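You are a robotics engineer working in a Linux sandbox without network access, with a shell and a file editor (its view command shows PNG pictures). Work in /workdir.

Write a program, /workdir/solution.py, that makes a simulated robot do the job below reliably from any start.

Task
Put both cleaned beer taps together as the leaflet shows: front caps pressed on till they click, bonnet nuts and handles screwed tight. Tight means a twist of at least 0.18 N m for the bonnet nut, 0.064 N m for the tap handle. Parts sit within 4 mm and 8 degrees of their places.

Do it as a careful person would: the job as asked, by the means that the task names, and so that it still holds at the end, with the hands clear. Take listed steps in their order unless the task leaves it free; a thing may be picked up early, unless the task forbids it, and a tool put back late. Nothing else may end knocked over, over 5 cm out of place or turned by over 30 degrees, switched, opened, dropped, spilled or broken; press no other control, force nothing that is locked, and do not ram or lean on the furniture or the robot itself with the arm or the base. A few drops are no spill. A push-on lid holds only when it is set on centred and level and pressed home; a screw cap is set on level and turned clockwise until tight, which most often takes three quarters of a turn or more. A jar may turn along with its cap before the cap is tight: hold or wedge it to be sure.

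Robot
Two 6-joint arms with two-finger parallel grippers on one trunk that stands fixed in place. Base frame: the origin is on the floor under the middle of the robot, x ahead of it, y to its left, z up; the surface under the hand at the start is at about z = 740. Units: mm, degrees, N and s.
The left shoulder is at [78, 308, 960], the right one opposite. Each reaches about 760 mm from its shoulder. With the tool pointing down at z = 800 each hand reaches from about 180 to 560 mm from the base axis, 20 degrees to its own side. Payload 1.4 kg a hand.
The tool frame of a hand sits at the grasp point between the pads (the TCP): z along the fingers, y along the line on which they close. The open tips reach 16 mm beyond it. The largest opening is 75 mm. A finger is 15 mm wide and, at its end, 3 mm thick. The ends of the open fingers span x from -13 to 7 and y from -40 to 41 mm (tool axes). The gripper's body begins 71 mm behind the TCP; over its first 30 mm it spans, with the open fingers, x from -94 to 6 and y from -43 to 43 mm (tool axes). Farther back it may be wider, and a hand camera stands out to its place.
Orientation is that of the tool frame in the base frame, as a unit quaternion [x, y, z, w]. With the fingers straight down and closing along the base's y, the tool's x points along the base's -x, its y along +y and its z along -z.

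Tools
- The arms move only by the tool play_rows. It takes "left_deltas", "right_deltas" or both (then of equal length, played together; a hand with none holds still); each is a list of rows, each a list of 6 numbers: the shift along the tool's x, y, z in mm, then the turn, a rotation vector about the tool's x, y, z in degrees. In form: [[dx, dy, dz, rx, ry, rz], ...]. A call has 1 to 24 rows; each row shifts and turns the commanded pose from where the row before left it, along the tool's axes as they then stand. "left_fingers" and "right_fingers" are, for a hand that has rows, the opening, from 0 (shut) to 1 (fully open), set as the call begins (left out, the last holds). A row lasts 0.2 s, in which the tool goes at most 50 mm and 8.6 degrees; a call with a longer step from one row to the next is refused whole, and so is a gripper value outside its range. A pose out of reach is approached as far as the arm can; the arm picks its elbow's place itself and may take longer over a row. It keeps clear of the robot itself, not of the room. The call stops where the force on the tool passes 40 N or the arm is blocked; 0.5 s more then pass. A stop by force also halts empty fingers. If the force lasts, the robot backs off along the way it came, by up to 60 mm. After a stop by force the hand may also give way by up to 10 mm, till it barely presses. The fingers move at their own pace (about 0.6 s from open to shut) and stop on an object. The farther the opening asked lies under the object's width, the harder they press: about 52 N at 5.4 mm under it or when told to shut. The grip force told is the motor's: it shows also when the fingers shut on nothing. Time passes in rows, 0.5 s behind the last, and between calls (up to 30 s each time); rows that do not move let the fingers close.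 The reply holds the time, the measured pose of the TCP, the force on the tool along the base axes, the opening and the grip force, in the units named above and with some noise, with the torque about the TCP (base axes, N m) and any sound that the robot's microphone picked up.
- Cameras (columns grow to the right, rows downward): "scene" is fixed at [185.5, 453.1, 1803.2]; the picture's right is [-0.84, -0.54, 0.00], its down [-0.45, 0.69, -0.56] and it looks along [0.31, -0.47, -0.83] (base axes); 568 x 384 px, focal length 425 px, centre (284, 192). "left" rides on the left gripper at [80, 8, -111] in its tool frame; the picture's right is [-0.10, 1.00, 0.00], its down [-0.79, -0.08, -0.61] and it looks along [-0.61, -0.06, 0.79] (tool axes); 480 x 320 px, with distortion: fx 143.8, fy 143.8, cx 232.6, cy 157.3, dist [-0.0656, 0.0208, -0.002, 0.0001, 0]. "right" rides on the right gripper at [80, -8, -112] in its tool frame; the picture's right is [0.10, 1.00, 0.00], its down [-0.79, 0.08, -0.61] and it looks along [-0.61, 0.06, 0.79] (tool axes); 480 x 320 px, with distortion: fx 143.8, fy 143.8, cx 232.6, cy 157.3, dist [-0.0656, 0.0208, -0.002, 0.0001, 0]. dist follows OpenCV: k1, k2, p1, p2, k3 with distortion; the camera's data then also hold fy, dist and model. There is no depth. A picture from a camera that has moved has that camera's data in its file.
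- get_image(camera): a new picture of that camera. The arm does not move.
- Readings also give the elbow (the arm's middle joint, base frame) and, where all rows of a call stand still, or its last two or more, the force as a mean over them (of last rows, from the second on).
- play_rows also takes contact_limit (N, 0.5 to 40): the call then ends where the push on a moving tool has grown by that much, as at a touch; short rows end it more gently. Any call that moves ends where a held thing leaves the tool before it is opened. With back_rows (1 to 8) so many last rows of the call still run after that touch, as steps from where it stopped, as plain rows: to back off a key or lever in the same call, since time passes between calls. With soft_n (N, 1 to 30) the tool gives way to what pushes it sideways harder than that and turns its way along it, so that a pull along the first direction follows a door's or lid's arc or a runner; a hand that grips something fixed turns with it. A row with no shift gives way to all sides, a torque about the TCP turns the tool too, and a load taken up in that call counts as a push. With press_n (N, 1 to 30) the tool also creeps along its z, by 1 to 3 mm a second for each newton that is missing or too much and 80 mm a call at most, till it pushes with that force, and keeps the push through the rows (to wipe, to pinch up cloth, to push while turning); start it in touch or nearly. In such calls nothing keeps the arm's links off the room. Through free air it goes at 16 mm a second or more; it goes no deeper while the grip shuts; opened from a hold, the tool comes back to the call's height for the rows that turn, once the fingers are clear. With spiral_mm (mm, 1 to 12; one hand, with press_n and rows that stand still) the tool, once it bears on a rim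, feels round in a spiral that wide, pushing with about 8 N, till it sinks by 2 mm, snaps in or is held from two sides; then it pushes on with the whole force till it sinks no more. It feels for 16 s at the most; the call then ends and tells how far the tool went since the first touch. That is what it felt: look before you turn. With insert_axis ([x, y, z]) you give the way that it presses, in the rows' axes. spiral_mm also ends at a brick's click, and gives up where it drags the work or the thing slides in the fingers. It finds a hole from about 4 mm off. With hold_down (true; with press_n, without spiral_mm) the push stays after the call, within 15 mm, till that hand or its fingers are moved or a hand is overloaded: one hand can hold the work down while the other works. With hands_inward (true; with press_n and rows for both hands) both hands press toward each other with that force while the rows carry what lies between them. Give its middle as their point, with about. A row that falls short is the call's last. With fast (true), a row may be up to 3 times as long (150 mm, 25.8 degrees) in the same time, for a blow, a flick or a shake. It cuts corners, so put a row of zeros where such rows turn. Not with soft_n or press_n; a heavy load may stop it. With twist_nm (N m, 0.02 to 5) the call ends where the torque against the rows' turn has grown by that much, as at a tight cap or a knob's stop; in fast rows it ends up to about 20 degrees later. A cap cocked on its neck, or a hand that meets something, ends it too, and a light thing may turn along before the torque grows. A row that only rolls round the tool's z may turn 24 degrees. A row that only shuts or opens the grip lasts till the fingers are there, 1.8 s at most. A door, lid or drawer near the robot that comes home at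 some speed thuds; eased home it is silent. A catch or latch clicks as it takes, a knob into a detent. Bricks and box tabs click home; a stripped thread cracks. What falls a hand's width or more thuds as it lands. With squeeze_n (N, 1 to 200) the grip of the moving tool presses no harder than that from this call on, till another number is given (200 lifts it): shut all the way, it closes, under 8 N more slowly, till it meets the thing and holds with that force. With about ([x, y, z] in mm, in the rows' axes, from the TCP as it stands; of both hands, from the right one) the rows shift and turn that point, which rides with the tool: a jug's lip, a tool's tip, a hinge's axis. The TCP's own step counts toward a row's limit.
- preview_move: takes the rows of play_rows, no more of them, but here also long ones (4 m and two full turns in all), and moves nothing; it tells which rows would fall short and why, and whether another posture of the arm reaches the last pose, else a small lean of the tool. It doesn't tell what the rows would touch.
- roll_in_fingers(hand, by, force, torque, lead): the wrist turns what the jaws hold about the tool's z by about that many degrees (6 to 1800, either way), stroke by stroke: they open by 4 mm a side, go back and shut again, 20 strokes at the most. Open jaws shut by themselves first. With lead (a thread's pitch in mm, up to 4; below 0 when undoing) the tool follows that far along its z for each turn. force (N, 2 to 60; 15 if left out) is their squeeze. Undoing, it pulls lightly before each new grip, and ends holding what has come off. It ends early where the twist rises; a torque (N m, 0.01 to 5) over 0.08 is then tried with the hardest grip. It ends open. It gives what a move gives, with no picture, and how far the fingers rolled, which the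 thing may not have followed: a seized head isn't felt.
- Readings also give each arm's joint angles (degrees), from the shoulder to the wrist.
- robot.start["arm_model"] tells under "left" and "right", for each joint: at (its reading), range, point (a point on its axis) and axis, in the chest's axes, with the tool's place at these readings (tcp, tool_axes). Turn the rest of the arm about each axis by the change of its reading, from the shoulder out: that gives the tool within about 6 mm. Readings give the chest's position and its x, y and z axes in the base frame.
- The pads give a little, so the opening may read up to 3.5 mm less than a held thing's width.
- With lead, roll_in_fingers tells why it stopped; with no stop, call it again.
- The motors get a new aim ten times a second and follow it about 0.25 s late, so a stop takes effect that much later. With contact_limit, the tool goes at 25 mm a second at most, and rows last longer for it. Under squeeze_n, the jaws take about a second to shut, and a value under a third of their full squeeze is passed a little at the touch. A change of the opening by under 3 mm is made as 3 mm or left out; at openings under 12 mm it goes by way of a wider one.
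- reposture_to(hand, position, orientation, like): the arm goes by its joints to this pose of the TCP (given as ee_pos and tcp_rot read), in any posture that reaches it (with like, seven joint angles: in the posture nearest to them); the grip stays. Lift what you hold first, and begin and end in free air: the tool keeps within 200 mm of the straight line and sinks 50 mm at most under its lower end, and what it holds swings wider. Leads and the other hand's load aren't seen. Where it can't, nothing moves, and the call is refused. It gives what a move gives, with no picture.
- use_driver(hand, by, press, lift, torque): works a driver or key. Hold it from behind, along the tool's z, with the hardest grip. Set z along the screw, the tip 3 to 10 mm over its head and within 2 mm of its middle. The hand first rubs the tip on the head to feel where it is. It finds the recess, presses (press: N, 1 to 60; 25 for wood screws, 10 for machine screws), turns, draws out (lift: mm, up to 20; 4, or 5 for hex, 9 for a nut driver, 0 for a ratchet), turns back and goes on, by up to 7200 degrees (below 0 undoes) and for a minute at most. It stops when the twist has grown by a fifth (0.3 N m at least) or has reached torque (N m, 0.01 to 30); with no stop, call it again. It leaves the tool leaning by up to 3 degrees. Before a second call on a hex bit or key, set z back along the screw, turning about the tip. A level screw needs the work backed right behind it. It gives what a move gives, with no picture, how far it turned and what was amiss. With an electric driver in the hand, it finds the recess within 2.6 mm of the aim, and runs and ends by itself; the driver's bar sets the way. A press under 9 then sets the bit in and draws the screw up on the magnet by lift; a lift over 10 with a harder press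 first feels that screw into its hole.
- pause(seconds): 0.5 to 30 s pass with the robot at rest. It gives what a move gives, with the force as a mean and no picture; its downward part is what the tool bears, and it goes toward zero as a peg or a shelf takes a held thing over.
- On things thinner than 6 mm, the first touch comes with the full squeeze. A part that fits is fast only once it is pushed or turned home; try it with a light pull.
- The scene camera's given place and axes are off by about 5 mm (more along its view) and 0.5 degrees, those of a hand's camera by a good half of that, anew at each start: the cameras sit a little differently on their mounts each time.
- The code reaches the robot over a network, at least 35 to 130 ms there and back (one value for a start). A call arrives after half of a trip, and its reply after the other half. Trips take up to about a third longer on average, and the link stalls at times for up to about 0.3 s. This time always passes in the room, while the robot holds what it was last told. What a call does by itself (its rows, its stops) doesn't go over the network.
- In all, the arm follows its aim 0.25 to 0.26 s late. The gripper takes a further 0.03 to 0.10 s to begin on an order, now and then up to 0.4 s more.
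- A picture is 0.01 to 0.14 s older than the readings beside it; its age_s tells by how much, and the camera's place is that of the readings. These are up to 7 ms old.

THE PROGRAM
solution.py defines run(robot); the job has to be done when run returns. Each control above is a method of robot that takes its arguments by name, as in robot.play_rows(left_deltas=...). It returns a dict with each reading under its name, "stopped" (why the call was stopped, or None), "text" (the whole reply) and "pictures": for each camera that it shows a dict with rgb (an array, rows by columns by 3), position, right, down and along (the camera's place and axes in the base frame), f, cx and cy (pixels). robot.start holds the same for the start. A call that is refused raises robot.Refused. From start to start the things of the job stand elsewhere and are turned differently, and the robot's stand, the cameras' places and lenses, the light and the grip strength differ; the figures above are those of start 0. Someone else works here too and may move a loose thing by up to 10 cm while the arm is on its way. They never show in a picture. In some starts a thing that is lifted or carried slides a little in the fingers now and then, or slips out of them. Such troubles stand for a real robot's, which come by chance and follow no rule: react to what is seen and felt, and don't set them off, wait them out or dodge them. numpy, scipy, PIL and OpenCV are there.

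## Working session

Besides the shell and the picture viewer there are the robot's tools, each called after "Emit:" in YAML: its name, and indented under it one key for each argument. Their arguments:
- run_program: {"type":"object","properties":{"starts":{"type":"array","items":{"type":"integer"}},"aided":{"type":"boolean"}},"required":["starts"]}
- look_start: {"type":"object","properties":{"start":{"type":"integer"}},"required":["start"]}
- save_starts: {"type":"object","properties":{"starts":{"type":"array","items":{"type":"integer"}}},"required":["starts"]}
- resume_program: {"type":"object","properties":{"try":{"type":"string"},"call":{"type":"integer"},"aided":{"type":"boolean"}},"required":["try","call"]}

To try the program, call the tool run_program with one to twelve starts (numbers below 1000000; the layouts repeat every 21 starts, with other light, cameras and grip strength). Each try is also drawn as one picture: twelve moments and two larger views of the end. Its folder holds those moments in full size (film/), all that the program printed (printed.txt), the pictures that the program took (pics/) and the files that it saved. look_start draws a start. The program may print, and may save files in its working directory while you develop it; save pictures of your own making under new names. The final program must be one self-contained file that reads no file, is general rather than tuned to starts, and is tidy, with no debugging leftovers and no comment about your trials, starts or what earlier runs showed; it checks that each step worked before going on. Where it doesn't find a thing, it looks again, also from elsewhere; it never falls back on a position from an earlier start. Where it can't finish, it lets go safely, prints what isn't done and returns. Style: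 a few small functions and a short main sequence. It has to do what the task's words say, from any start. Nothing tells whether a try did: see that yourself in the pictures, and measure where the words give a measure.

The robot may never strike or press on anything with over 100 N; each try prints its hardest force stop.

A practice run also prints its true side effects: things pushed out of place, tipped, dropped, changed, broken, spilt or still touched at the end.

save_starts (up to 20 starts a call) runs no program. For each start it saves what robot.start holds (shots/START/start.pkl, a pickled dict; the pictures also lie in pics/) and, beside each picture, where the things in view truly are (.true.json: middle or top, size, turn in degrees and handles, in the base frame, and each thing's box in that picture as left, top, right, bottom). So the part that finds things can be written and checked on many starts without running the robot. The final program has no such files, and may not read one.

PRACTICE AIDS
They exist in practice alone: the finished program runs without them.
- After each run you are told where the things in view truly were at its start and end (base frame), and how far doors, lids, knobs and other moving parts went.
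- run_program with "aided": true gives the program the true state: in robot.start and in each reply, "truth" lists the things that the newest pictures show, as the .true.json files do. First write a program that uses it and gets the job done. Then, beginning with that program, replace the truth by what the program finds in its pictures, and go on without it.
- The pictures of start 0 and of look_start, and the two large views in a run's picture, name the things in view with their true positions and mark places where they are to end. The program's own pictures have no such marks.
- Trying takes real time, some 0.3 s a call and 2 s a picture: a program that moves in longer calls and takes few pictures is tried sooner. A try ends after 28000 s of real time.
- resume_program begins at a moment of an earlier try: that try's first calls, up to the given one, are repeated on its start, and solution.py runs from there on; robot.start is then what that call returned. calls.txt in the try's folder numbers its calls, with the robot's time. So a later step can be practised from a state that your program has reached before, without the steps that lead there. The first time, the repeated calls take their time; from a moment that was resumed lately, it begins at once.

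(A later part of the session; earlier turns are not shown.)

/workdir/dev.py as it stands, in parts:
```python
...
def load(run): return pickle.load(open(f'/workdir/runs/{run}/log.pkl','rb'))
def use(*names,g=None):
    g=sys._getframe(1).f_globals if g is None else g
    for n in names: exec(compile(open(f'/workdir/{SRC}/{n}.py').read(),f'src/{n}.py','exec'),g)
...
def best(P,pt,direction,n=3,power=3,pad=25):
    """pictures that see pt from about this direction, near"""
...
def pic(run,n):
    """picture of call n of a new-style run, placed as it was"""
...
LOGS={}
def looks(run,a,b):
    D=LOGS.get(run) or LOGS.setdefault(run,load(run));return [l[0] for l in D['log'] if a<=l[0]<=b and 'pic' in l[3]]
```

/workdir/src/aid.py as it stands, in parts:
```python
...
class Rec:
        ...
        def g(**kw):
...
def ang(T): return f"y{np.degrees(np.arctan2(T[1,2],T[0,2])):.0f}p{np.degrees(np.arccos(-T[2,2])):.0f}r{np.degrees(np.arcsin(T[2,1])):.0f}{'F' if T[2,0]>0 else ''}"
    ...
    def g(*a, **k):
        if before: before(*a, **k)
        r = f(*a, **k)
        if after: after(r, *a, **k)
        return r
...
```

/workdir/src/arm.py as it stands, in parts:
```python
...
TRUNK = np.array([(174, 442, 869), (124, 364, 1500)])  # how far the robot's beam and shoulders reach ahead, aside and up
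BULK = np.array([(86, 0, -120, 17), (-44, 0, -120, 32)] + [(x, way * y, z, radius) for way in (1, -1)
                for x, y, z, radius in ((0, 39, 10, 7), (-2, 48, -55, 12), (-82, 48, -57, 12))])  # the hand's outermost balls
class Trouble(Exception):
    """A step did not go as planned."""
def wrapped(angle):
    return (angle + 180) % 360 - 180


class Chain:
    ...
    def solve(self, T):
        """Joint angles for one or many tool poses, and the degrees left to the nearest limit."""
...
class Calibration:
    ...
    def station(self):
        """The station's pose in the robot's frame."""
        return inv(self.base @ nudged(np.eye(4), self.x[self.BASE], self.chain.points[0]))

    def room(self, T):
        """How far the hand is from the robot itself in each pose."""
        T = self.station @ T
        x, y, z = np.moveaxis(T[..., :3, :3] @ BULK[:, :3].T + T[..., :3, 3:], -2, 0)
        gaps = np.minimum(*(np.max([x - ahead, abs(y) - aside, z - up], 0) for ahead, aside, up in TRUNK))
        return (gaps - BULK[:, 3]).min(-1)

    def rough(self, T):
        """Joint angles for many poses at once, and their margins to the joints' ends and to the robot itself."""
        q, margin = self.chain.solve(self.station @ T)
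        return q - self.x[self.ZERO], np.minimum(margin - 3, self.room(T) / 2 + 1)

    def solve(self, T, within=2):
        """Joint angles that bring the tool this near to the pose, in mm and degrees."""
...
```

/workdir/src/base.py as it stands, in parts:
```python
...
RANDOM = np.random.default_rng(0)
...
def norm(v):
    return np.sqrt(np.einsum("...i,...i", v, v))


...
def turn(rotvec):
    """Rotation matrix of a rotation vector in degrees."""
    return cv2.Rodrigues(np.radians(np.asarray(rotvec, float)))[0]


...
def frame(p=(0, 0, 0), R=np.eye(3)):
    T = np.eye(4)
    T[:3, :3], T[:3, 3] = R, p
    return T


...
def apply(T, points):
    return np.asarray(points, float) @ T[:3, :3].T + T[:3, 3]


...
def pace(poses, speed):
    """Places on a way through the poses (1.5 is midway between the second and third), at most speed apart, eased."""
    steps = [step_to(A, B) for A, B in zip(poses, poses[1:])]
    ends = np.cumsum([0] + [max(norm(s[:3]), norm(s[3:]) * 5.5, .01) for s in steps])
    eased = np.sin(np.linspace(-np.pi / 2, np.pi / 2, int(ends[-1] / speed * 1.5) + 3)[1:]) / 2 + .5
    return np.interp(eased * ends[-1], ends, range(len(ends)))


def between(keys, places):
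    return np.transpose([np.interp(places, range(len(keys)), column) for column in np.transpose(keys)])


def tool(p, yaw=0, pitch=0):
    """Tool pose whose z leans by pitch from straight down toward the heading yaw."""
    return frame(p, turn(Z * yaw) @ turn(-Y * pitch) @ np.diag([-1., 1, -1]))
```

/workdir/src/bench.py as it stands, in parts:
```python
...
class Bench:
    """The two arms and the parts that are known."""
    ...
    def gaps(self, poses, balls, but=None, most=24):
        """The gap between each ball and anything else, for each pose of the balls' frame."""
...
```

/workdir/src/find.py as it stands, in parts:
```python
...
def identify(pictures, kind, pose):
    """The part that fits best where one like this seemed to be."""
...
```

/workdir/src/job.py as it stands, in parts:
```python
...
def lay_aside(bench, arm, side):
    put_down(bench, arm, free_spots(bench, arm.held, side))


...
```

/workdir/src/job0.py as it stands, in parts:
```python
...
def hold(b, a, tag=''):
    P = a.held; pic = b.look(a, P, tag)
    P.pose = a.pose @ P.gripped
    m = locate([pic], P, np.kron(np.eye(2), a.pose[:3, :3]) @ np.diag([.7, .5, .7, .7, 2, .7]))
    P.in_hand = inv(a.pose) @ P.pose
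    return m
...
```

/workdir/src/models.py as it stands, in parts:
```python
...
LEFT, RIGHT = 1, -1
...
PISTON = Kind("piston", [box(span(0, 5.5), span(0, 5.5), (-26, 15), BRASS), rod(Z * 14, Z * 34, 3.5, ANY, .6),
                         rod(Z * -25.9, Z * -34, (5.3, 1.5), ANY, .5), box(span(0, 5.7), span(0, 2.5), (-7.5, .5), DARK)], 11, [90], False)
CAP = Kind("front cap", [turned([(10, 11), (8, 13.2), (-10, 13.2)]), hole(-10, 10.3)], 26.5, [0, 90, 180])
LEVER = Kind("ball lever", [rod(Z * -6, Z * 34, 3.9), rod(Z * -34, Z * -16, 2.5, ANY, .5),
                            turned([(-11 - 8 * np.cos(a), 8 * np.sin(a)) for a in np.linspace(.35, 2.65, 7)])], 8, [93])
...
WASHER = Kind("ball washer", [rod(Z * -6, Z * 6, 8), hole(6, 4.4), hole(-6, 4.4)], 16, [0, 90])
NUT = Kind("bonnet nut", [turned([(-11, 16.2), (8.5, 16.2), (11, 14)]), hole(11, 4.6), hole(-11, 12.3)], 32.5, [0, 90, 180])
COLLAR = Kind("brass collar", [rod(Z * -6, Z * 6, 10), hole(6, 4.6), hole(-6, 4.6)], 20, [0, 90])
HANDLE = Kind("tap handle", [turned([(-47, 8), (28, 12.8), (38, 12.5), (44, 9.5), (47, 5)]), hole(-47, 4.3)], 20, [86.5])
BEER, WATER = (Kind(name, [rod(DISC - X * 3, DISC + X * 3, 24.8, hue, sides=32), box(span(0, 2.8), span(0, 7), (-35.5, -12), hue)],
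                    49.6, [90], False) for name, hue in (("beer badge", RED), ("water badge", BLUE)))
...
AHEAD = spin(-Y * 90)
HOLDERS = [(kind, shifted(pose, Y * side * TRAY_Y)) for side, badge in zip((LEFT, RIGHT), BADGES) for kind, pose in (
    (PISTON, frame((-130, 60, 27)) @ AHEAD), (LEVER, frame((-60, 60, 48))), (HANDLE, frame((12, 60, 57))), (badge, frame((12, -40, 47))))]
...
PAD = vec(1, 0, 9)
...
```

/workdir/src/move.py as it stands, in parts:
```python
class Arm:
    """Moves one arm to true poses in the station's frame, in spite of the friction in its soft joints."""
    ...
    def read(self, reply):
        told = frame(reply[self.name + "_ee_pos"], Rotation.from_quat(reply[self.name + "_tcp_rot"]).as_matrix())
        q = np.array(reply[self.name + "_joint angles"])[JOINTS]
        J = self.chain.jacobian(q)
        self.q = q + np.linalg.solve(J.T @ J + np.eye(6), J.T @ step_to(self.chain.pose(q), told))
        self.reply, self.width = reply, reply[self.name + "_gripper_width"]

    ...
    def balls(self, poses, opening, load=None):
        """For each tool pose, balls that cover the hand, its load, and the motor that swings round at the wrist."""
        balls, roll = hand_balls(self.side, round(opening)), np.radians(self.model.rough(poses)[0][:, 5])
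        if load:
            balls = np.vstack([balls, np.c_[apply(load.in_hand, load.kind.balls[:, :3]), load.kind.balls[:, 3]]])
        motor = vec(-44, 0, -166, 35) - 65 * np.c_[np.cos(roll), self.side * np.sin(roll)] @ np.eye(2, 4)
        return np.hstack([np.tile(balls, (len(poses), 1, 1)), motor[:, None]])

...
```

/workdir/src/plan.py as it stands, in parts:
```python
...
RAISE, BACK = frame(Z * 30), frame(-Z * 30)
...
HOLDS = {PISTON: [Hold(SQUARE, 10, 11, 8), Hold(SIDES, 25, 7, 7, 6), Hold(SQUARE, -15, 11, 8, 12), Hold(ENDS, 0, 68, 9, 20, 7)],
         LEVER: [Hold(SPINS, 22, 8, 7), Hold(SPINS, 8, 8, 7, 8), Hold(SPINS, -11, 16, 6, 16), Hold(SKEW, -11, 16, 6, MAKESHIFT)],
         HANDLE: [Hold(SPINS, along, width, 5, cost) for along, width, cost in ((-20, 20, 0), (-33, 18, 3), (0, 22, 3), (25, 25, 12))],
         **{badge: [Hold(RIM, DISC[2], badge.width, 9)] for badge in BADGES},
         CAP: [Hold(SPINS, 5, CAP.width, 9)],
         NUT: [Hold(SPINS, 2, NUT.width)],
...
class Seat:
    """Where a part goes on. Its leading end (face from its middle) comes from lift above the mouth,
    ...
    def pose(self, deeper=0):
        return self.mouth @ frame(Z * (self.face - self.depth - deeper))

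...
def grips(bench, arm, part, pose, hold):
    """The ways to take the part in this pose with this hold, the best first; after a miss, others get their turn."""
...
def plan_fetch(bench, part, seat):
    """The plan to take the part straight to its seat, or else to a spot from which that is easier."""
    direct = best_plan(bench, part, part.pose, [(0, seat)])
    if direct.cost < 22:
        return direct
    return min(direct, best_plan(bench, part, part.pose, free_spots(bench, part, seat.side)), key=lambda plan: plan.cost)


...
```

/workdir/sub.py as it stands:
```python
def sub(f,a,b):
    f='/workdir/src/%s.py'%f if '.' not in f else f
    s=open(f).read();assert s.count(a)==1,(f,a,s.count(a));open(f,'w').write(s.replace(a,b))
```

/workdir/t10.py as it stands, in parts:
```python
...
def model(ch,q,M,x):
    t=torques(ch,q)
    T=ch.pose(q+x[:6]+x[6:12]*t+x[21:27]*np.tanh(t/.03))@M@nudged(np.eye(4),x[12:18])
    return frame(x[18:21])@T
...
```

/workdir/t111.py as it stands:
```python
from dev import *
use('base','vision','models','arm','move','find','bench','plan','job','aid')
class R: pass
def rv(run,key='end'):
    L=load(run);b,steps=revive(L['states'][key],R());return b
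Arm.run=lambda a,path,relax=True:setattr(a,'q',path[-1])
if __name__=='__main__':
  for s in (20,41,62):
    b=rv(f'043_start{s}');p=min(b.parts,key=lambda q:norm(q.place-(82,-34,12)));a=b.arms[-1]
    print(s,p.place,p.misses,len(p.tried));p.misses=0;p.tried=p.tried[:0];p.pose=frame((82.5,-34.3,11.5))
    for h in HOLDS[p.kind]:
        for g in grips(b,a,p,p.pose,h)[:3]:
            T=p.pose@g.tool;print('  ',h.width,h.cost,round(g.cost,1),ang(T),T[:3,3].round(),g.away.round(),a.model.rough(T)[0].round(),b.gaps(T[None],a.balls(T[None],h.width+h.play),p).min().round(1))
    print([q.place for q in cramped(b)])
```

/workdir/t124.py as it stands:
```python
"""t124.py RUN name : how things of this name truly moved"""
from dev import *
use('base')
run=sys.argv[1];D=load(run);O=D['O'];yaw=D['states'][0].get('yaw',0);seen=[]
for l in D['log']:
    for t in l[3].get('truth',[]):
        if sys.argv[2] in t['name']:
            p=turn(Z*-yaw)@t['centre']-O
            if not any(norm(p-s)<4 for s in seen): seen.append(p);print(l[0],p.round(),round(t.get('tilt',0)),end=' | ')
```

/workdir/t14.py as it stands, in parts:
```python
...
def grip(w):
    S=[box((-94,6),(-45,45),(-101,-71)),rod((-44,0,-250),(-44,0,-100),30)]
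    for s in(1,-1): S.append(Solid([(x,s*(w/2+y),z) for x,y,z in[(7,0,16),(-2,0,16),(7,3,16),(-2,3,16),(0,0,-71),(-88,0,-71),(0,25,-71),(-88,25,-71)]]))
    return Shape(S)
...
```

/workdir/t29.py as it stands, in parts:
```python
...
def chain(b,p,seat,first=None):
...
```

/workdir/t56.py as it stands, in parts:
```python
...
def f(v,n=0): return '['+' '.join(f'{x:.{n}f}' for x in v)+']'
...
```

```bash
cd /workdir; cat src/find.py
```

```text
# ---------------------------------------------------------------- finding the station and the loose parts

TABLE_Z = 740
CELL = 2


def grid(x, y):
    return np.stack(np.meshgrid(np.arange(*x, CELL), np.arange(*y, CELL), 0., indexing="ij"), -1)[:, :, 0]


GRID = grid((-256, 280), (-580, 580))


def ground(points):
    """Height of the table, the tray or the plate under each point."""
    x, y = points[..., 0], abs(points[..., 1])
    return TRAY_TOP * ((abs(x + 60) < 115) & (abs(y - TRAY_Y) < 100)) + 5.5 * ((abs(x - 41.2) < 50) & (y < 140))


def near_edge(point):
    return len(set(ground(point + 11 * np.array([X, Y, -X, -Y])))) > 1


def disc(radius):
    return cv2.getStructuringElement(cv2.MORPH_ELLIPSE, (radius // CELL * 2 + 1,) * 2)


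def log_colours(picture, points):
    return np.log(picture.colours(picture.pixels(points)).clip(0) + 15)


def find_station(picture):
    """The station's pose in the robot's frame, from the gaps that its trays and plate leave in the green mat."""
    ahead, near = grid((50, 950), (-850, 850)) + Z * (TABLE_Z + 8), grid((-240, 140), (-480, 480))
    mat, best = np.float32(ground(near) == 0), (-np.inf, None)
    for yaw in range(-90, 91, 5):
        area = apply(spin(Z * yaw), ahead)
        colours = log_colours(picture, area)
        green = (colours[..., 1] - np.maximum(colours[..., 0], colours[..., 2])).clip(0, .17)
        green = (green - cv2.blur(green, (45, 45))) * picture.inside(picture.pixels(area))
        _, score, _, (j, i) = cv2.minMaxLoc(cv2.matchTemplate(green, mat - cv2.blur(mat, (45, 45)), cv2.TM_CCORR))
        best = max(best, (score, spin(Z * yaw) @ frame(ahead[i, j] - near[0, 0] - Z * 8)), key=lambda b: b[0])
    pose = Match([picture], STATION, best[1], np.diag([6, 6, 1, .3, .3, 1.5])).pose
    return frame((*pose[:2, 3], TABLE_Z), turn(Z * turn_of(pose[:3, :3])))


class Part:
    def __init__(self, kind, pose, support=1., seen=0.):
        self.kind, self.pose, self.support, self.seen = kind, pose, support, seen
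        self.in_hand, self.gripped, self.misses, self.tried = None, None, 0, np.zeros((0, 3, 3))
        self.fitted, self.sure = False, self.in_holder

    @property
    def place(self):
        return self.pose[:3, 3]

    @property
    def evidence(self):
        return (self.support - .22) * self.seen ** .5

    @property
    def in_holder(self):
        return any(kind in self.kind.like and norm(pose[:3, 3] - self.place) < 6 for kind, pose in HOLDERS)

    def overlaps(self, other):
        return any(a.kind.shape.gaps(local(a.pose, [b.place]), 50)[0] < b.kind.balls[0, 3] / 2 for a, b in ((self, other), (other, self)))


class Map:
    """The bench from above. walls: the distance of each cell from large things that stand on the mat."""

    def __init__(self, pictures):
        heights = ground(GRID)
        floor, mat = GRID + Z * heights[..., None], heights == 0
        surfaces = [cv2.erode(np.uint8(heights == h), disc(2)) for h in np.unique(heights)]
        self.layers, bare = [], ~mat
        for picture in pictures:
            sight = unit(floor - picture.eye)
            seen = picture.inside(picture.pixels(floor)) & (sight[..., 2] < -.33)
            seen[seen] = ~picture.screened(floor[seen] + sight[seen] * 1.5 + Z * 2)
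            colours = log_colours(picture, floor)
            light, hue = sum(self.contrast(colours, np.float32(seen * surface)) for surface in surfaces)
            weight = seen * sum(surfaces) * -sight[..., 2] ** 3 * (picture.f / norm(floor - picture.eye)) ** 2
            self.layers.append((np.float32(sight / sight[..., 2:])[..., 1::-1], np.float32(weight), light, hue))
            green = colours @ vec(-.5, 1, -.5)
            bare |= seen & (green > .42 * np.percentile(np.r_[green[seen & mat], .3], 70))
        large = cv2.morphologyEx(np.uint8(~bare & (GRID[..., 0] > 55)), cv2.MORPH_OPEN, disc(30))
        large = cv2.morphologyEx(large, cv2.MORPH_CLOSE, disc(70))
        self.walls = cv2.distanceTransform(1 - large, cv2.DIST_L2, 5).clip(0, 200) * CELL

    @staticmethod
    def contrast(colours, mask):
        """How much each cell of a surface differs in light and in hue from the surface around it."""
        trust = mask
        for size in ((51, 51), (41, 41), (25, 25)):
            change = colours - cv2.blur(colours * trust[..., None], size) / (cv2.blur(trust, size)[..., None] + 1e-6)
            light = change @ np.full(3, 1 / 3, np.float32)
            hue = norm(change - light[..., None])
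            trust = mask / (1 + ((np.maximum(light, -.7 * light) ** 2 + 9 * hue ** 2) / .15 ** 2) ** 2)
        return mask * np.array([light, hue])

    def solid(self, height, dark):
        """How surely something fills each cell at this height; dark weighs what is darker than the ground."""
        cells, sums = np.float32((GRID - GRID[0, 0])[..., 1::-1]), 0
        for slope, weight, light, hue in self.layers:
            odd = np.maximum((1 - dark) * light, -dark * light) ** 2 + (4 * hue) ** 2
            sums = sums + cv2.remap(np.dstack([weight * np.log(.05 + odd / (odd + .05)), weight]),
                                    (cells - height * slope) / CELL, None, cv2.INTER_LINEAR)
        return np.exp((sums[..., 0] - .03) / (sums[..., 1] + .01))

    def blobs(self, kind, rests, height, dark):
        """The poses in which a part would fill a blob, the likeliest first."""
        solid, scores = self.solid(height, dark), []
        for rest in rests:
            inner = np.zeros((2 * int(kind.half / CELL) + 17,) * 2, np.float32)
            for piece in kind.shape.solids:
                cells = apply(rest, piece.corners)[:, 1::-1] / CELL + len(inner) // 2
                cv2.fillConvexPoly(inner, cv2.convexHull(np.int32(cells * 16)), 1, shift=4)
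            outer = cv2.dilate(inner, disc(8)) - inner
            scores.append(cv2.filter2D(solid, -1, inner / inner.sum() - outer / outer.sum()))
        scores = np.float32(scores) * (self.walls > 2 + kind.half)
        best = scores.max(0)
        peaks = np.argwhere((best == cv2.dilate(best, disc(14))) & (best > .08))
        return [resting(kind, rests[scores[:, i, j].argmax()], GRID[i, j]) for i, j in sorted(peaks, key=lambda p: -best[tuple(p)])]


def rests(kind, step, on_edge=False):
    """The ways in which a part can lie, at headings a step apart; a ring may lean on an edge."""
    return [spin(Z * yaw) @ spin(-Y * tilt) @ spin(Z * roll)
            for tilt in kind.tilts + [35] * (on_edge and kind in RINGS) for roll in (0, 90)[:1 + (kind is PISTON)]
            for yaw in range(0, 1 if tilt % 180 == 0 else 180 if kind in RINGS and tilt == 90 else 360, step)]


def resting(kind, rest, place):
    return shifted(rest, vec(*place[:2], ground(place) - apply(rest, kind.corners)[:, 2].min()))


def unlikely(pictures, part):
    """Whether a match is sunk into something, has the wrong colour, or is just a tray's edge, which looks like a lever."""
    core = np.outer((0, -.85, .85), Z * part.kind.half)[:3 if part.kind.half > 20 else 1]
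    points = apply(part.pose, core)
    if (np.minimum(STATION.gaps(points, 20), points[:, 2] - ground(points)) + part.kind.shape.gaps(core, 0)).min() < -3.5:
        return True
    if part.kind in RINGS + CUPS:
        yellow = [log_colours(picture, apply(part.pose, WASHER.corners * .75)) @ (X - Z) for picture in pictures]
        return (np.percentile(yellow, 75) > .5) != (part.kind is COLLAR)
    return part.kind is LEVER and sum(map(near_edge, points)) > 1 and Match(pictures, BALL, part.pose, np.eye(6) / 100).support < .29


def locate(pictures, kind, pose, spread, **options):
    """The part of this kind that rests near this pose."""
    upright = abs(pose[2, 2]) > .995
    freedom = (1, 1, .2, .3, .3, .001 if kind.round else 1) if upright else (1, 1, .7, 1.5, 1.5, 4 if kind.half < 20 else 2)
    match = Match(pictures, kind.shape, pose, np.diag(freedom) * spread, **options)
    part = Part(kind, match.pose, match.support, match.seen)
    if pictures and not part.in_holder and unlikely(pictures, part):
        part.support -= .5
    return part


def track(pictures, kind, pose, shifts, turns, pivot=None):
    """The match of a part near this pose in pictures from one side, where only shifts across the line of sight show."""
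    ray = unit(pose[:3, 3] - pictures[-1].eye)
    return Match(pictures, kind.shape, pose, block_diag((np.eye(3) - np.outer(ray, ray)) @ shifts, np.eye(3) * turns), pivot)


def identify(pictures, kind, pose):
    """The part that fits best where one like this seemed to be."""
    place = pose[:3, 3]
    if kind in RINGS + CUPS:
        guesses = [(k, resting(k, rest, place)) for k in kind.like for rest in rests(k, 30 if k is CAP else 45, near_edge(place))]
    elif Part(kind, pose).in_holder:
        guesses = [(k, nudged(pose, vec(0, 0, 0, 0, 0, yaw))) for k in kind.like for yaw in ((0,) if kind.round else (-15, 0, 15))]
    elif kind in BADGES:
        guesses = [(k, pose @ nudged(np.eye(4), vec(0, 0, 0, angle, 0, 0), DISC)) for k in kind.like for angle in range(0, 360, 24)]
    else:
        guesses = [(kind, nudged(pose, vec(*pose[:3, 2] * along, 0, 0, yaw)) @ spin(Z * roll))
                   for along in (-14, 0, 14) for yaw in (0, 180) for roll in (0, 90)[:2 - kind.round]]
    pictures = [p for p in pictures if p.inside(p.pixels(place), 8) and not p.screened(place[None] + Z * 5)[0]]
    pictures = [p.toward(place, 15 + kind.half) for p in sorted(pictures, key=lambda p: norm(p.eye - place))[:4]]
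    rough = [locate(pictures, *guess, 3 + kind.half / 20, most=240, limits=(16, 3)) for guess in guesses]
    fine = [locate(pictures, part.kind, part.pose, 1.5) for part in sorted(rough, key=lambda part: -part.evidence)[:3]]
    return max(fine, key=lambda part: part.evidence)


def find_parts(pictures, known, doubted):
    """The walls on the bench, and the known parts with those that the pictures show; what is like a doubted one counts less."""
    parts = list(known)

    def missing(kind):
        return sum(k in kind.like for k in STOCK) > sum(part.kind in kind.like for part in parts)

    def add(candidates, least):
        for part, other in itertools.product(candidates, doubted):
            part.support -= .08 * (part.kind in other.kind.like and norm(part.place - other.place) < 20)
        for part in sorted(candidates, key=lambda part: -part.evidence):
            if part.support > least and missing(part.kind) and not any(map(part.overlaps, parts)):
                parts.append(part)
                for picture in pictures:
                    picture.screens.append((part.kind.shape, part.pose, 1))

    add([identify(pictures, kind, pose) for kind, pose in HOLDERS if missing(kind)], .3)
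    bench_map = Map(pictures)
    for most, least in ((10, .42), (36, .3)):
        candidates = []
        for kind, height, dark, roll in ((COLLAR, 8, .1, 0), (CAP, 21, 0, 0), (HANDLE, 7, .7, 0), (PISTON, 7, .1, 0),
                                         (LEVER, 7, .1, 0), (BEER, 5, .3, 0), (BEER, 10, .1, 90), (BEER, 25, .3, 90)):
            if missing(kind):
                poses = bench_map.blobs(kind, rests(kind, 15) @ spin(Z * roll) if kind.half > 20 else [np.eye(4)], height, dark)
                poses = [pose for pose in poses if not any(map(Part(kind, pose).overlaps, parts))]
                candidates += [identify(pictures, kind, pose) for pose in poses[:most]]
        add(candidates, least)
    return bench_map.walls, parts
```

```bash
cd /workdir; cat > t125.py <<'E'
from t111 import *
for run in ('044_start146','044_start83'):
  b=rv(run,10);a=b.arms[-1];p=[q for q in b.parts if q.kind is PISTON and not q.fitted][0];p.pose=frame((-130,-240,27))@AHEAD
  print(run,a.chain.limits.round())
  for along in (-15,10):
    for pitch in (0,-5,-10,-15,-20,-25,-30,-35):
        out=[]
        for up in (0,4):
          T=tool(p.place+(-along,0,up),0,pitch)@frame(-PAD);P=np.array([T,RAISE@T,RAISE@T@BACK])
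          q,m=a.chain.solve(a.model.station@P)
          out+=[f'up{up}',m.round(),a.model.room(P).round(),[b.gaps(T[None],a.balls(T[None],w),p).min().round(1) for w in (22,11)]]
        print(along,pitch,*out,q[0].round())
E
export OMP_NUM_THREADS=1; python3 t125.py | sed 's/np.float64//g'
```

```text
044_start146 [[-148.  -88.    2.  -88.    2. -118.]
 [ 173.  118.  175.   88.  178.  118.]]
-15 0 up0 [31. 33. 37.] [-9. -8.  1.] [(7.0), (2.0)] up4 [31. 34. 37.] [-8. -8.  1.] [(7.0), (2.5)] [-37.  13. 144.  24.  91.   8.]
-15 -5 up0 [36. 38. 42.] [-5. -4.  3.] [(6.7), (1.7)] up4 [36. 38. 42.] [-5. -4.  3.] [(6.7), (1.7)] [-38.  17. 139.  30.  90.   7.]
-15 -10 up0 [41. 43. 39.] [-1. -0.  5.] [(5.6), (0.2)] up4 [41. 43. 38.] [-1. -0.  5.] [(5.6), (0.3)] [-38.  22. 134.  35.  89.   7.]
-15 -15 up0 [46. 42. 35.] [0. 1. 7.] [(5.1), (-0.3)] up4 [46. 41. 34.] [0. 1. 7.] [(5.1), (-0.3)] [-39.  27. 129.  40.  89.   6.]
-15 -20 up0 [44. 38. 31.] [-0.  0.  8.] [(2.4), (-0.3)] up4 [43. 37. 30.] [0. 1. 8.] [(5.2), (-0.3)] [-39.  32. 124.  45.  89.   6.]
-15 -25 up0 [39. 33. 26.] [-0.  0. 10.] [(-2.8), (-2.8)] up4 [38. 32. 25.] [-0.  0. 10.] [(-0.7), (-0.7)] [-39.  36. 120.  50.  88.   5.]
-15 -30 up0 [34. 29. 22.] [-0.  0. 11.] [(1.5), (-0.8)] up4 [33. 28. 21.] [-0.  0. 11.] [(3.8), (0.7)] [-39.  41. 115.  55.  88.   5.]
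-15 -35 up0 [29. 24. 17.] [-0.  0. 13.] [(-4.3), (-2.3)] up4 [28. 23. 16.] [-0.  0. 13.] [(-2.4), (-0.9)] [-40.  46. 110.  60.  87.   5.]
10 0 up0 [25. 28. 31.] [-26. -22. -16.] [(6.1), (0.7)] up4 [26. 28. 32.] [-26. -18. -16.] [(6.1), (2.5)] [-36.   8. 149.  23.  91.   9.]
10 -5 up0 [30. 32. 36.] [-22. -22. -15.] [(7.0), (2.0)] up4 [30. 33. 36.] [-22. -19. -14.] [(7.3), (2.2)] [-37.  13. 145.  28.  90.   8.]
10 -10 up0 [35. 37. 40.] [-18. -18. -13.] [(6.1), (1.7)] up4 [35. 37. 39.] [-18. -18. -13.] [(6.8), (1.7)] [-38.  18. 140.  32.  89.   7.]
10 -15 up0 [39. 41. 37.] [-18. -17. -11.] [(6.1), (0.7)] up4 [39. 41. 36.] [-18. -17. -11.] [(6.1), (0.7)] [-38.  23. 136.  37.  89.   7.]
10 -20 up0 [44. 40. 33.] [-18. -17.  -9.] [(1.9), (0.7)] up4 [44. 39. 32.] [-18. -17.  -9.] [(5.9), (0.7)] [-38.  28. 131.  42.  88.   6.]
10 -25 up0 [42. 36. 29.] [-18. -17.  -8.] [(-5.2), (-5.2)] up4 [42. 35. 28.] [-18. -17.  -8.] [(-1.2), (-1.2)] [-39.  33. 126.  46.  88.   6.]
10 -30 up0 [38. 32. 25.] [-18. -17.  -6.] [(-13.0), (-13.0)] up4 [37. 31. 24.] [-18. -17.  -6.] [(-9.0), (-9.0)] [-39.  38. 122.  51.  88.   6.]
10 -35 up0 [33. 28. 21.] [-18. -17.  -5.] [(-14.9), (-14.9)] up4 [32. 27. 20.] [-18. -17.  -5.] [(-14.9), (-14.9)] [-39.  43. 117.  56.  87.   5.]
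044_start83 [[-148.  -88.    2.  -88.    2. -118.]
 [ 173.  118.  175.   88.  178.  118.]]
-15 0 up0 [31. 33. 37.] [-8. -8.  2.] [(7.0), (2.0)] up4 [31. 34. 37.] [-8. -7.  2.] [(7.5), (2.5)] [-37.  13. 144.  24.  91.   8.]
-15 -5 up0 [36. 38. 41.] [-4. -4.  3.] [(7.0), (2.0)] up4 [36. 38. 42.] [-4. -4.  4.] [(7.5), (2.2)] [-38.  18. 139.  29.  90.   7.]
-15 -10 up0 [41. 43. 40.] [-0.  0.  5.] [(7.0), (2.0)] up4 [41. 43. 39.] [-0.  0.  5.] [(7.0), (2.0)] [-38.  23. 134.  34.  89.   7.]
-15 -15 up0 [46. 43. 35.] [0. 1. 7.] [(7.0), (2.0)] up4 [46. 42. 34.] [0. 1. 7.] [(7.0), (2.0)] [-38.  27. 129.  39.  89.   6.]
-15 -20 up0 [44. 38. 31.] [0. 1. 9.] [(6.5), (1.5)] up4 [44. 37. 30.] [0. 1. 9.] [(7.0), (2.0)] [-39.  32. 124.  44.  89.   6.]
-15 -25 up0 [39. 33. 26.] [ 0.  1. 10.] [(5.3), (1.5)] up4 [39. 33. 26.] [ 0.  1. 10.] [(7.0), (2.0)] [-39.  37. 119.  49.  88.   6.]
-15 -30 up0 [34. 29. 22.] [ 0.  1. 12.] [(1.5), (1.5)] up4 [33. 28. 21.] [ 0.  1. 12.] [(5.5), (2.0)] [-39.  42. 115.  55.  88.   5.]
-15 -35 up0 [29. 24. 17.] [ 0.  1. 13.] [(-2.3), (-2.3)] up4 [28. 23. 17.] [ 0.  1. 13.] [(1.7), (1.7)] [-39.  46. 110.  60.  87.   5.]
10 0 up0 [25. 28. 31.] [-26. -23. -16.] [(7.0), (2.0)] up4 [26. 28. 32.] [-26. -19. -16.] [(7.5), (2.5)] [-36.   9. 149.  23.  91.   9.]
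10 -5 up0 [30. 32. 36.] [-22. -21. -14.] [(7.0), (2.0)] up4 [30. 33. 36.] [-22. -20. -14.] [(7.5), (2.2)] [-37.  14. 145.  27.  90.   8.]
10 -10 up0 [35. 37. 40.] [-18. -17. -12.] [(7.0), (2.0)] up4 [35. 37. 40.] [-18. -17. -12.] [(7.0), (2.0)] [-37.  19. 140.  32.  89.   8.]
10 -15 up0 [39. 41. 37.] [-17. -17. -11.] [(7.0), (2.0)] up4 [40. 41. 36.] [-17. -17. -11.] [(7.0), (2.0)] [-38.  24. 135.  37.  89.   7.]
10 -20 up0 [44. 41. 33.] [-17. -17.  -9.] [(6.5), (1.5)] up4 [44. 40. 32.] [-17. -17.  -9.] [(7.0), (2.0)] [-38.  28. 131.  41.  88.   7.]
10 -25 up0 [43. 36. 29.] [-18. -17.  -7.] [(6.5), (1.5)] up4 [42. 36. 28.] [-17. -17.  -7.] [(7.0), (2.0)] [-38.  33. 126.  46.  88.   6.]
10 -30 up0 [38. 32. 25.] [-18. -17.  -6.] [(1.0), (1.0)] up4 [37. 31. 24.] [-18. -17.  -6.] [(4.4), (2.0)] [-39.  38. 122.  51.  88.   6.]
10 -35 up0 [33. 28. 21.] [-18. -17.  -4.] [(0.7), (0.7)] up4 [32. 27. 20.] [-18. -17.  -4.] [(1.9), (1.9)] [-39.  43. 117.  56.  87.   5.]
```

```bash
cd /workdir; cp -r src old/src14b 2>/dev/null; cat > e.py <<'E'
from sub import sub
sub('arm', '''BULK = np.array([(86, 0, -120, 17), (-44, 0, -120, 32)] + [(x, way * y, z, radius) for way in (1, -1)
                for x, y, z, radius in ((0, 39, 10, 7), (-2, 48, -55, 12), (-82, 48, -57, 12))])  # the hand's outermost balls
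''', '')
sub('arm', '''def wrapped(angle):
    return (angle + 180) % 360 - 180
''', '''def wrapped(angle):
    return (angle + 180) % 360 - 180


def bulk(opening):
    """Balls (x, y, z, radius) at the hand's outermost places."""
    slide = max(opening / 2 + 10.5, 34)
    jaw = (0, opening / 2 + 1.5, 10, 7), (-2, slide, -55, 12), (-82, slide, -57, 12)
    return np.array([(86, 0, -120, 17), (-44, 0, -120, 32), *jaw, *np.multiply(jaw, (1, -1, 1, 1))])
''')
sub('arm', '''    def room(self, T):
        """How far the hand is from the robot itself in each pose."""
        T = self.station @ T
        x, y, z = np.moveaxis(T[..., :3, :3] @ BULK[:, :3].T + T[..., :3, 3:], -2, 0)
''', '''    def room(self, T, opening):
        """How far the hand is from the robot itself in each pose."""
        T, balls = self.station @ T, bulk(opening)
        x, y, z = np.moveaxis(T[..., :3, :3] @ balls[:, :3].T + T[..., :3, 3:], -2, 0)
''')
sub('arm', "(gaps - BULK[:, 3]).min(-1)", "(gaps - balls[:, 3]).min(-1)")
sub('arm', "def rough(self, T):", "def rough(self, T, opening=75):")
sub('arm', "self.room(T) / 2 + 1", "self.room(T, opening) / 2 + 1")
sub('bench', "arm.model.room(poses) + 15", "arm.model.room(poses, arm.width) + 15")
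sub('plan', "q, margin = arm.model.rough(poses)\n", "q, margin = arm.model.rough(poses, opening)\n")
sub('plan', "poses[arm.model.rough(poses)[1] > 1], (hold.play - 5) / (4 + part.misses)\n",
 "poses[arm.model.rough(poses, opening)[1] > 1], (hold.play - 5) / (4 + part.misses)\n    poses = poses[bench.gaps(poses, THROAT, part, 1).min(1) > 0]\n")
sub('plan', "RAISE, BACK = frame(Z * 30), frame(-Z * 30)\n", """RAISE, BACK = frame(Z * 30), frame(-Z * 30)
THROAT = np.array([(-2 - 8 * n, 0, -2 - 9 * n, 4) for n in range(2, 7)])  # between the fingers' wide backs, where nothing else may stand
""")
sub('bench', '''    def route(self, arm, goal):
        """Goes to the goal by the shortest way that keeps well clear."""
''', '''    def route(self, arm, goal, scatter=0):
        """Goes to the goal by the shortest way that keeps well clear; if there is none, the stops on the way are scattered."""
''')
sub('bench', '''            keys = (keys[1:] - keys[0] + q).clip(*arm.model.limits + [[5], [-5]])
''', '''            keys = RANDOM.normal(keys[1:] - keys[0] + q, scatter).clip(*arm.model.limits + [[5], [-5]])
''')
sub('bench', '''        if len(best) == 1:
            raise Trouble("no clear way")
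        arm.run(between(best[2], pace(best[1], 15)))
''', '''        if len(best) > 1:
            arm.run(between(best[2], pace(best[1], 15)))
        elif scatter < 10:
            self.route(arm, goal, scatter + 2)
        else:
            raise Trouble("no clear way")
''')
E
PYTHONPATH=. python3 e.py; cat > t126.py <<'E'
from t111 import *
Arm.withdraw=lambda a:None
R0=Bench.route
def route(b,a,g,s=0): print(' s',s,end='');return R0(b,a,g,s)
Bench.route=route
for k in range(4):
  b=rv('044_start146');a=b.arms[-1];t=time.time()
  try: b.route(a,a.aside if k%2 else tool((-205,120,40),-80,10));print(' ok',round(time.time()-t))
  except Trouble as e: print(' no',round(time.time()-t))
for run in ('044_start146','044_start83','044_start188','044_start230'):
  b=rv(run,10);a=b.arms[-1];p=[q for q in b.parts if q.kind is PISTON and not q.fitted][0]
  pl=plan_fetch(b,p,Seat(PISTON,RIGHT));T=pl.pose@pl.grip.tool;print(run,round(pl.cost,1),pl.grip.hold.along,ang(T),isinstance(pl.target,Seat),a.model.room(T,22).round())
E
export OMP_NUM_THREADS=1; python3 t126.py
```

```text
 s 0 no 0
 s 0 ok 3
 s 0 no 0
 s 0 ok 3
044_start146 47.5 -15 y-88p2r-2 False 2.0
044_start83 37.9 10 y-178p21r-0F False 2.0
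044_start188 44.5 10 y-98p17r-17F False 0.0
044_start230 45.1 -15 y-134p3r-2F False 5.0
```

```bash
cd /workdir; cat > t125.py <<'E'
from t111 import *
for run in ('044_start83',):
  b=rv(run,10);a=b.arms[-1];p=[q for q in b.parts if q.kind is PISTON and not q.fitted][0];p.pose=frame((-130,-240,27))@AHEAD
  for along in (-15,10):
    for pitch in (5,0,-5,-10,-15,-20,-25,-30):
          T=tool(p.place+(-along,0,0),0,pitch)@frame(-PAD);P=np.array([T,RAISE@T,RAISE@T@BACK]);B=bulk(22)
          x,y,z=apply(a.model.station@T,B[:,:3]).T;g=np.minimum(*(np.max([x - ahead, abs(y) - aside, z - up], 0) for ahead, aside, up in TRUNK))-B[:,3]
          print(along,pitch,a.model.room(P,22).round(),g.round(),b.gaps(T[None],THROAT,p).min().round(1))
  print([(round(g.cost),h.along,ang(p.pose@g.tool)) for h in HOLDS[PISTON] for g in grips(b,a,p,p.pose,h)[:3]])
Arm.withdraw=lambda a:None
R0=Bench.route
def route(b,a,g,s=0): print(' s',s,end='');return R0(b,a,g,s)
Bench.route=route
def watch(b,a): raise KeyError
Bench.watch=watch
for k in range(3):
  b=rv('044_start146');a=b.arms[-1];t=time.time()
  try: lay_aside(b,a,RIGHT)
  except KeyError: print(' ok',round(time.time()-t))
  except Trouble as e: print(' no',e,round(time.time()-t))
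E
export OMP_NUM_THREADS=1; python3 t125.py | sed 's/np.float64//g'; python3 t96.py 042_start20 2>&1 | tail -5 | cut -c1-200; cat t96.py
```

```text
-15 5 [-2. -2.  1.] [ -1.  29.  37.  46. 102.  19.  -2.  54.] 24.0
-15 0 [2. 2. 6.] [  7.  37.  37.  50. 106.  19.   2.  59.] 24.0
-15 -5 [6. 6. 9.] [ 14.  44.  37.  54. 110.  19.   6.  62.] 24.0
-15 -10 [10. 10. 14.] [ 19.  52.  37.  58. 113.  19.  10.  65.] 18.0
-15 -15 [13. 14. 20.] [ 24.  59.  37.  61. 116.  19.  13.  68.] 15.8
-15 -20 [17. 18. 25.] [ 27.  66.  37.  65. 118.  19.  17.  70.] 13.5
-15 -25 [19. 19. 29.] [ 30.  72.  36.  69. 120.  19.  21.  72.] 11.0
-15 -30 [19. 19. 30.] [ 31.  77.  36.  72. 121.  19.  24.  73.] 8.3
10 5 [-20. -19. -17.] [-16.  11.  19.  28.  85.   2. -20.  37.] 24.0
10 0 [-16. -15.  -7.] [ -8.  19.  19.  32.  89.   2. -16.  41.] 24.0
10 -5 [-12. -11.   3.] [  0.  27.  19.  36.  92.   1. -12.  44.] 24.0
10 -10 [-8. -8.  4.] [ 9. 34. 19. 40. 96.  1. -8. 48.] 24.0
10 -15 [-4. -4.  2.] [18. 41. 19. 44. 98.  1. -4. 50.] 24.0
10 -20 [-1. -0.  8.] [ 27.  48.  19.  47. 101.   1.  -1.  53.] 22.3
10 -25 [ 1.  2. 11.] [ 30.  54.  19.  51. 102.   1.   3.  54.] 19.8
10 -30 [ 1.  2. 13.] [ 31.  60.  19.  54. 103.   1.   6.  55.] 15.9
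[(22, 10, 'y180p25r0F'), (32, 10, 'y180p30r0F'), (36, 10, 'y180p35r0F'), (21, -15, 'y180p10r0F'), (22, -15, 'y180p5r0F'), (22, -15, 'y180p15r0F')]
 s 0 s 2 s 4 s 6 ok 19
 s 0 s 2 s 4 s 6 s 8 ok 22
 s 0 s 2 s 4 s 6 ok 20
from dev import *
import re,collections
C=collections.Counter()
for f in sorted(glob.glob('runs/03[0-9]_*/log.pkl')) if len(sys.argv)<2 else sorted(glob.glob(f'runs/{sys.argv[1]}_*/log.pkl')):
    D=pickle.load(open(f,'rb'));O=D['O']
    for l in D['log']:
        if l[1]=='get_image': continue
        for x in l[3].get('text','').splitlines():
            if x.startswith(('left_','right_','time','chest')) or 'joints allow' in x: continue
            C[re.sub(r'[-\d.]+','#',x)[:110]]+=1
            if 'out of reach' in x:
                n=x.split()[0];print(f[5:17],l[0],(np.array(l[3][n+'_ee_pos'])-O).round(),np.round(l[3][n+'_joint angles']),len(l[2].get(n+'_deltas',[])),x[:5],x[57:170])
for k,v in C.most_common(30): print(v,k)
```

```bash
cd /workdir; for s in 83 104 125 146 167 188 209 230; do echo -n "$s: "; grep survey runs/044_start$s/dev.txt | sed -E 's/[a-z]+\[-?[0-9]+ (2[0-9][0-9]|3[0-9][0-9]) [0-9]+\][0-9.]+ ?//g; s/(badge|handle|nut)\[[^]]*\][0-9.]+ ?//g' | cut -c1-200; done; python3 t124.py 044_start83 lever; sed -n '/#3 put/,/#4/p' runs/044_start83/dev.txt | cut -c1-130
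```

```text
83: 41 87s survey piston[-130 -240 29]0.58 lever[-59 -239 48]0.40 washer[-203 31 6]0.59 collar[-157 -106 6]0.47 washer[-115 -14 6]0.48 cap[-67 -284 25]0.37 collar[82 -34 12]0.41
104 269s survey piston[-130 -240 28]0.65 lever[-60 -240 48]0.31 washer[-115 -15 7]0.55 washer[-203 30 7]0.51 collar[-157 -107 6]0.44 cap[-63 -285 22]0.37 collar[80 -36 13]0.43
157 405s survey piston[-129 -240 28]0.54 washer[-204 31 6]0.57 collar[82 -34 12]0.48 washer[-115 -14 6]0.57 cap[-66 -285 24]0.46 collar[-157 -106 6]0.48 lever[210 10 12]0.39
104: 41 81s survey lever[-60 -240 49]0.59 piston[-130 -240 29]0.58 collar[-157 -106 6]0.68 cap[-66 -285 24]0.49 collar[83 -35 12]0.56 washer[-115 -15 6]0.60 washer[-203 31 6]0.59
357 635s survey collar[-157 -106 5]0.63 piston[-129 -216 17]0.57 collar[-154 121 6]0.53 cap[-64 -286 21]0.51 washer[-115 -14 6]0.57 piston[-204 -61 5]0.50 washer[-203 30 6]0.58 lever[88 105 11]0.33
125: 41 86s survey piston[-129 -242 28]0.59 lever[-59 -239 48]0.39 collar[-157 -107 6]0.51 washer[-203 31 7]0.56 washer[-115 -15 6]0.50 collar[83 -35 13]0.47 cap[-67 -286 25]0.41
95 234s survey piston[-129 -240 30]0.58 lever[-60 -241 48]0.37 collar[-158 -107 7]0.50 washer[-202 32 7]0.54 washer[-115 -14 6]0.48 collar[83 -35 12]0.44 cap[-66 -285 25]0.37
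384 779s survey piston[-129 -239 27]0.59 collar[-160 116 10]0.59 washer[-115 -14 6]0.58 collar[-158 -106 6]0.50 washer[-203 30 7]0.48 lever[179 178 2]0.39 cap[-66 -287 24]0.37
867 1637s survey piston[-130 -242 28]0.62 lever[-60 -240 48]0.34 washer[-115 -15 6]0.50 cap[-66 -285 25]0.40 collar[-158 -108 6]0.42
146: 43 85s survey lever[-60 -240 48]0.58 piston[-131 -240 29]0.57 collar[-157 -106 6]0.66 cap[-66 -285 24]0.47 collar[84 -35 12]0.52 washer[-203 30 6]0.57 washer[-116 -15 6]0.53
105 242s survey lever[-61 -240 48]0.55 piston[-129 -240 29]0.57 washer[-115 -15 6]0.65 collar[-157 -106 6]0.60 washer[-202 30 6]0.61 collar[83 -34 12]0.60 cap[-64 -335 25]0.48
167: 41 80s survey piston[-130 -240 29]0.62 lever[-60 -240 48]0.47 collar[-157 -106 6]0.60 washer[-203 31 6]0.67 collar[83 -34 12]0.58 washer[-115 -14 6]0.65 cap[-67 -285 26]0.51
134 306s survey lever[-60 -240 48]0.51 piston[-129 -241 28]0.62 washer[-115 -14 6]0.71 collar[-158 119 6]0.64 collar[-157 -106 6]0.56 washer[-203 30 7]0.66 cap[-65 -310 24]0.46
188: 42 83s survey piston[-130 -241 28]0.64 lever[-60 -240 48]0.51 collar[-157 -106 6]0.64 cap[-66 -285 24]0.49 washer[-203 31 6]0.59 washer[-115 -14 6]0.58 collar[83 -35 12]0.48
209: 41 80s survey piston[-130 -240 28]0.62 lever[-60 -240 48]0.55 collar[-158 -106 6]0.63 cap[-67 -285 25]0.53 washer[-116 -15 6]0.58 washer[-203 30 6]0.56 collar[83 -34 12]0.48
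230: 41 80s survey piston[-130 -240 29]0.56 lever[-60 -240 48]0.52 collar[-157 -106 6]0.64 washer[-203 31 6]0.63 cap[-67 -285 25]0.51 washer[-115 -14 6]0.57 collar[83 -34 12]0.48
102 230s survey lever[-60 -240 48]0.52 piston[-129 -241 28]0.61 collar[83 -34 12]0.68 collar[-157 -106 6]0.64 washer[-115 -15 6]0.62 washer[-203 31 6]0.63 cap[-64 -324 23]0.46
979 1618s survey lever[-60 -240 48]0.50 collar[-157 -106 6]0.64 cap[-64 -324 23]0.48 piston[-206 55 5]0.49 washer[-115 -15 6]0.55
1 [-60. 360.  48.] 0 | 1 [ -60. -240.   48.] 0 | 446 [-59. 359.  75.] 1 | 447 [ -1.  58. 174.] 1 | 450 [ -3.  57. 146.] 1 | 454 [ -1.  57. 135.] 2 | 456 [  0.  58. 130.] 2 | 434 884s #3 put_on left ball lever
434 884s   plan 4.9 right w8 y60p54r1
444 898s   grasp 6.8 [-59.5 360.0 70.1]
446 900s   picked [-59.3 359.9 47.1] T[-59 359 75]y-90t1 Gerr [0.2 0.0 1.0 -0.0 -0.1 -0.0]
453 909s   aim [-0.6 -0.5 1.2 -0.1 0.3 -0.0] 0.64 [-0.4 57.6 143.7] T[-2 57 145]y-90t2 y60p55r1
455 920s   slot [0] [-0.1 58.6 131.0] T[-1 57 132]y-90t2
456 922s   in [1.2 1.2 -1.3]
460 926s   check T[1 59 130]y-90t0 0.55 [0.9 -0.6 -0.1]
460 926s #4 put_on left ball washer
```

```bash
cd /workdir; cat t71.py; sed -n 70,140p dev.py | grep -n -A22 "^def pic(" 
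```

```text
"""t71.py i n RUN..: first survey of each try, again"""
from dev import *
use('base','vision','models','arm','move','find')
KINDS = {'valve piston': PISTON, 'front cap': CAP, 'ball lever': LEVER, 'ball washer': WASHER, 'bonnet nut': NUT, 'brass collar': COLLAR, 'tap handle': HANDLE, 'beer badge': BEER, 'water badge': WATER}
for d in sorted(sum([glob.glob(f'runs/{a}_*') for a in sys.argv[3:]],[]))[int(sys.argv[1])::int(sys.argv[2])]:
    run=d[5:];D=load(run);end=int(next(l for l in open(d+'/dev.txt') if ' survey ' in l).split()[0]);P=[pic(run,n) for n in looks(run,0,end)];T={}
    for p in P:
        p.screens=p.screens[:2]
        for t in p.truth or []:
            if t['name'] in KINDS: T[t['name'],tuple(np.round(t['centre'],-1))]=(KINDS[t['name']],t['centre']-D['O'])
    t=time.time();M,parts=find_parts(P,[],[]);out=[run,f'{time.time()-t:.0f}s',len(T),len(parts)];used=[]
    for k,c in T.values():
        n=min(parts,key=lambda p:norm(p.place-c));e=norm(n.place-c)
        if e>8: out.append(f'MISSED {k.name} {c.round()}');continue
        used.append(n)
        if n.kind is not k or e>4.5 or n.support<.42: out.append(f'{k.name}>{n.kind.name} d{e:.1f} s{n.support:.2f}')
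    print(*out,*[f'F {p.kind.name}{p.place.round()}{p.support:.2f}' for p in parts if p not in used],flush=True)
19:def pic(run,n):
20-    """picture of call n of a new-style run, placed as it was"""
21-    g=sys._getframe(1).f_globals;D=LOGS.get(run) or LOGS.setdefault(run,load(run))
22-    e=[l for l in D['log'] if l[0]<=n and 'pic' in l[3]][-1];name,pose,tl,w,sup,parts=e[3]['pic'];n0=D['log'][0][0]-1
23-    F=sorted(glob.glob(f'/workdir/runs/{run}/pics/*.png'),key=lambda f:int(f.split('/')[-1].split('_')[0]));G=[l[0] for l in D['log'] if l[1]=='get_image']
24-    f=F[G.index(e[0])-len(G)];assert name in f.split('/')[-1],(f,name);s=json.load(open(f[:-3]+'json'));s['rgb']=cv2.imread(f)[...,::-1]
25-    p=g['Picture'](s);p.pose=pose;p.tool=tl;p.width=w;p.n=e[0];p.truth=e[3].get('truth');K={k.name:k for k in g.values() if type(k).__name__=='Kind'};K['badge']=g['BEER']
26-    p.parts=[(g['WATER'] if a=='badge' and T[1,3]<0 else K[a],T,at) for a,T,at in parts];p.at=[(k,T) for k,T,at in p.parts if at]
27-    p.screens=[(g['gripper'](round(w)),tl,1),(g['STATION'],np.eye(4),-1)]+[(k.shape,T,0) for k,T,at in p.parts if not at]
28-    return p
29-LOGS={}
30-def looks(run,a,b):
31-    D=LOGS.get(run) or LOGS.setdefault(run,load(run));return [l[0] for l in D['log'] if a<=l[0]<=b and 'pic' in l[3]]
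```

```bash
cd /workdir; cat > t127.py <<'E'
"""t127.py i n RUN..: support of the holders' parts in each survey, filled and empty"""
from dev import *
use('base','vision','models','arm','move','find')
KINDS = {'valve piston': PISTON, 'front cap': CAP, 'ball lever': LEVER, 'ball washer': WASHER, 'bonnet nut': NUT, 'brass collar': COLLAR, 'tap handle': HANDLE, 'beer badge': BEER, 'water badge': WATER}
out=[]
for d in sorted(sum([glob.glob(f'runs/{a}_*') for a in sys.argv[3:]],[]))[int(sys.argv[1])::int(sys.argv[2])]:
    run=d[5:];D=load(run);yaw=D['states'].get(0,{}).get('yaw',0);L=open(d+'/dev.txt').read().splitlines();prev=0
    for l in L:
        n=int(l.split()[0]) if l[:1].isdigit() else prev
        if ' survey ' in l:
            ns=looks(run,prev+1,n)[-16:];P=[pic(run,k) for k in ns];T=[]
            for p in P:
                p.screens=p.screens[:2];T+=[(KINDS[t['name']],turn(Z*-yaw)@t['centre']-D['O']) for t in p.truth or [] if t['name'] in KINDS]
            for kind,pose in HOLDERS:
                there=any(k is kind and norm(c-pose[:3,3])<8 for k,c in T);f=identify(P,kind,pose)
                out.append((run,n,kind.name,int(pose[1,3]),there,round(f.support,2),round(f.seen)))
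        prev=n
    LOGS.clear()
pickle.dump(out,open(f'h{sys.argv[1]}.pkl','wb'))
E
export OMP_NUM_THREADS=1 OPENBLAS_NUM_THREADS=1; time (python3 t127.py 0 2 037 044 & python3 t127.py 1 2 037 044; wait); python3 - <<'E'
import pickle,numpy as np
o=pickle.load(open('/workdir/h0.pkl','rb'))+pickle.load(open('/workdir/h1.pkl','rb'))
for k in sorted({x[2] for x in o}):
    print(k,'there',np.sort([x[5] for x in o if x[2]==k and x[4]])[:8],'empty',np.sort([x[5] for x in o if x[2]==k and not x[4]])[::-1][:10],sum(x[2]==k and not x[4] for x in o))
print([x for x in o if x[4] and x[5]<.4])
E
```

```text
ball lever there [0.37 0.37 0.39 0.39 0.39 0.39 0.41 0.42] empty [ 0.15  0.12 -0.31 -0.32 -0.33 -0.33 -0.36 -0.37 -0.42 -0.43] 10
beer badge there [0.53 0.54 0.55 0.58 0.58 0.58 0.58 0.58] empty [] 0
piston there [0.29 0.3  0.32 0.36 0.37 0.37 0.46 0.48] empty [0.28 0.15 0.12 0.12 0.12 0.12 0.11 0.1  0.1  0.09] 14
tap handle there [0.59 0.59 0.62 0.63 0.65 0.67 0.67 0.67] empty [0.2  0.18 0.17 0.16 0.16 0.16 0.15 0.15 0.14 0.14] 53
water badge there [0.52 0.55 0.55 0.56 0.58 0.58 0.58 0.58] empty [] 0
[('044_start146', 105, 'piston', -240, True, np.float64(0.29), 291), ('044_start125', 41, 'ball lever', -240, True, np.float64(0.39), 293), ('044_start125', 95, 'ball lever', 360, True, np.float64(0.39), 220), ('044_start125', 95, 'piston', -240, True, np.float64(0.37), 444), ('044_start125', 384, 'ball lever', -240, True, np.float64(0.37), 247), ('044_start125', 867, 'piston', -240, True, np.float64(0.32), 446), ('044_start167', 134, 'piston', -240, True, np.float64(0.3), 249), ('044_start209', 41, 'piston', -240, True, np.float64(0.36), 397), ('044_start83', 41, 'ball lever', -240, True, np.float64(0.39), 317), ('044_start83', 104, 'piston', -240, True, np.float64(0.37), 358), ('044_start83',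 104, 'ball lever', -240, True, np.float64(0.39), 325), ('044_start83', 157, 'ball lever', -240, True, np.float64(0.37), 285)]
real	0m23.070s
user	0m44.501s
sys	0m0.430s
```

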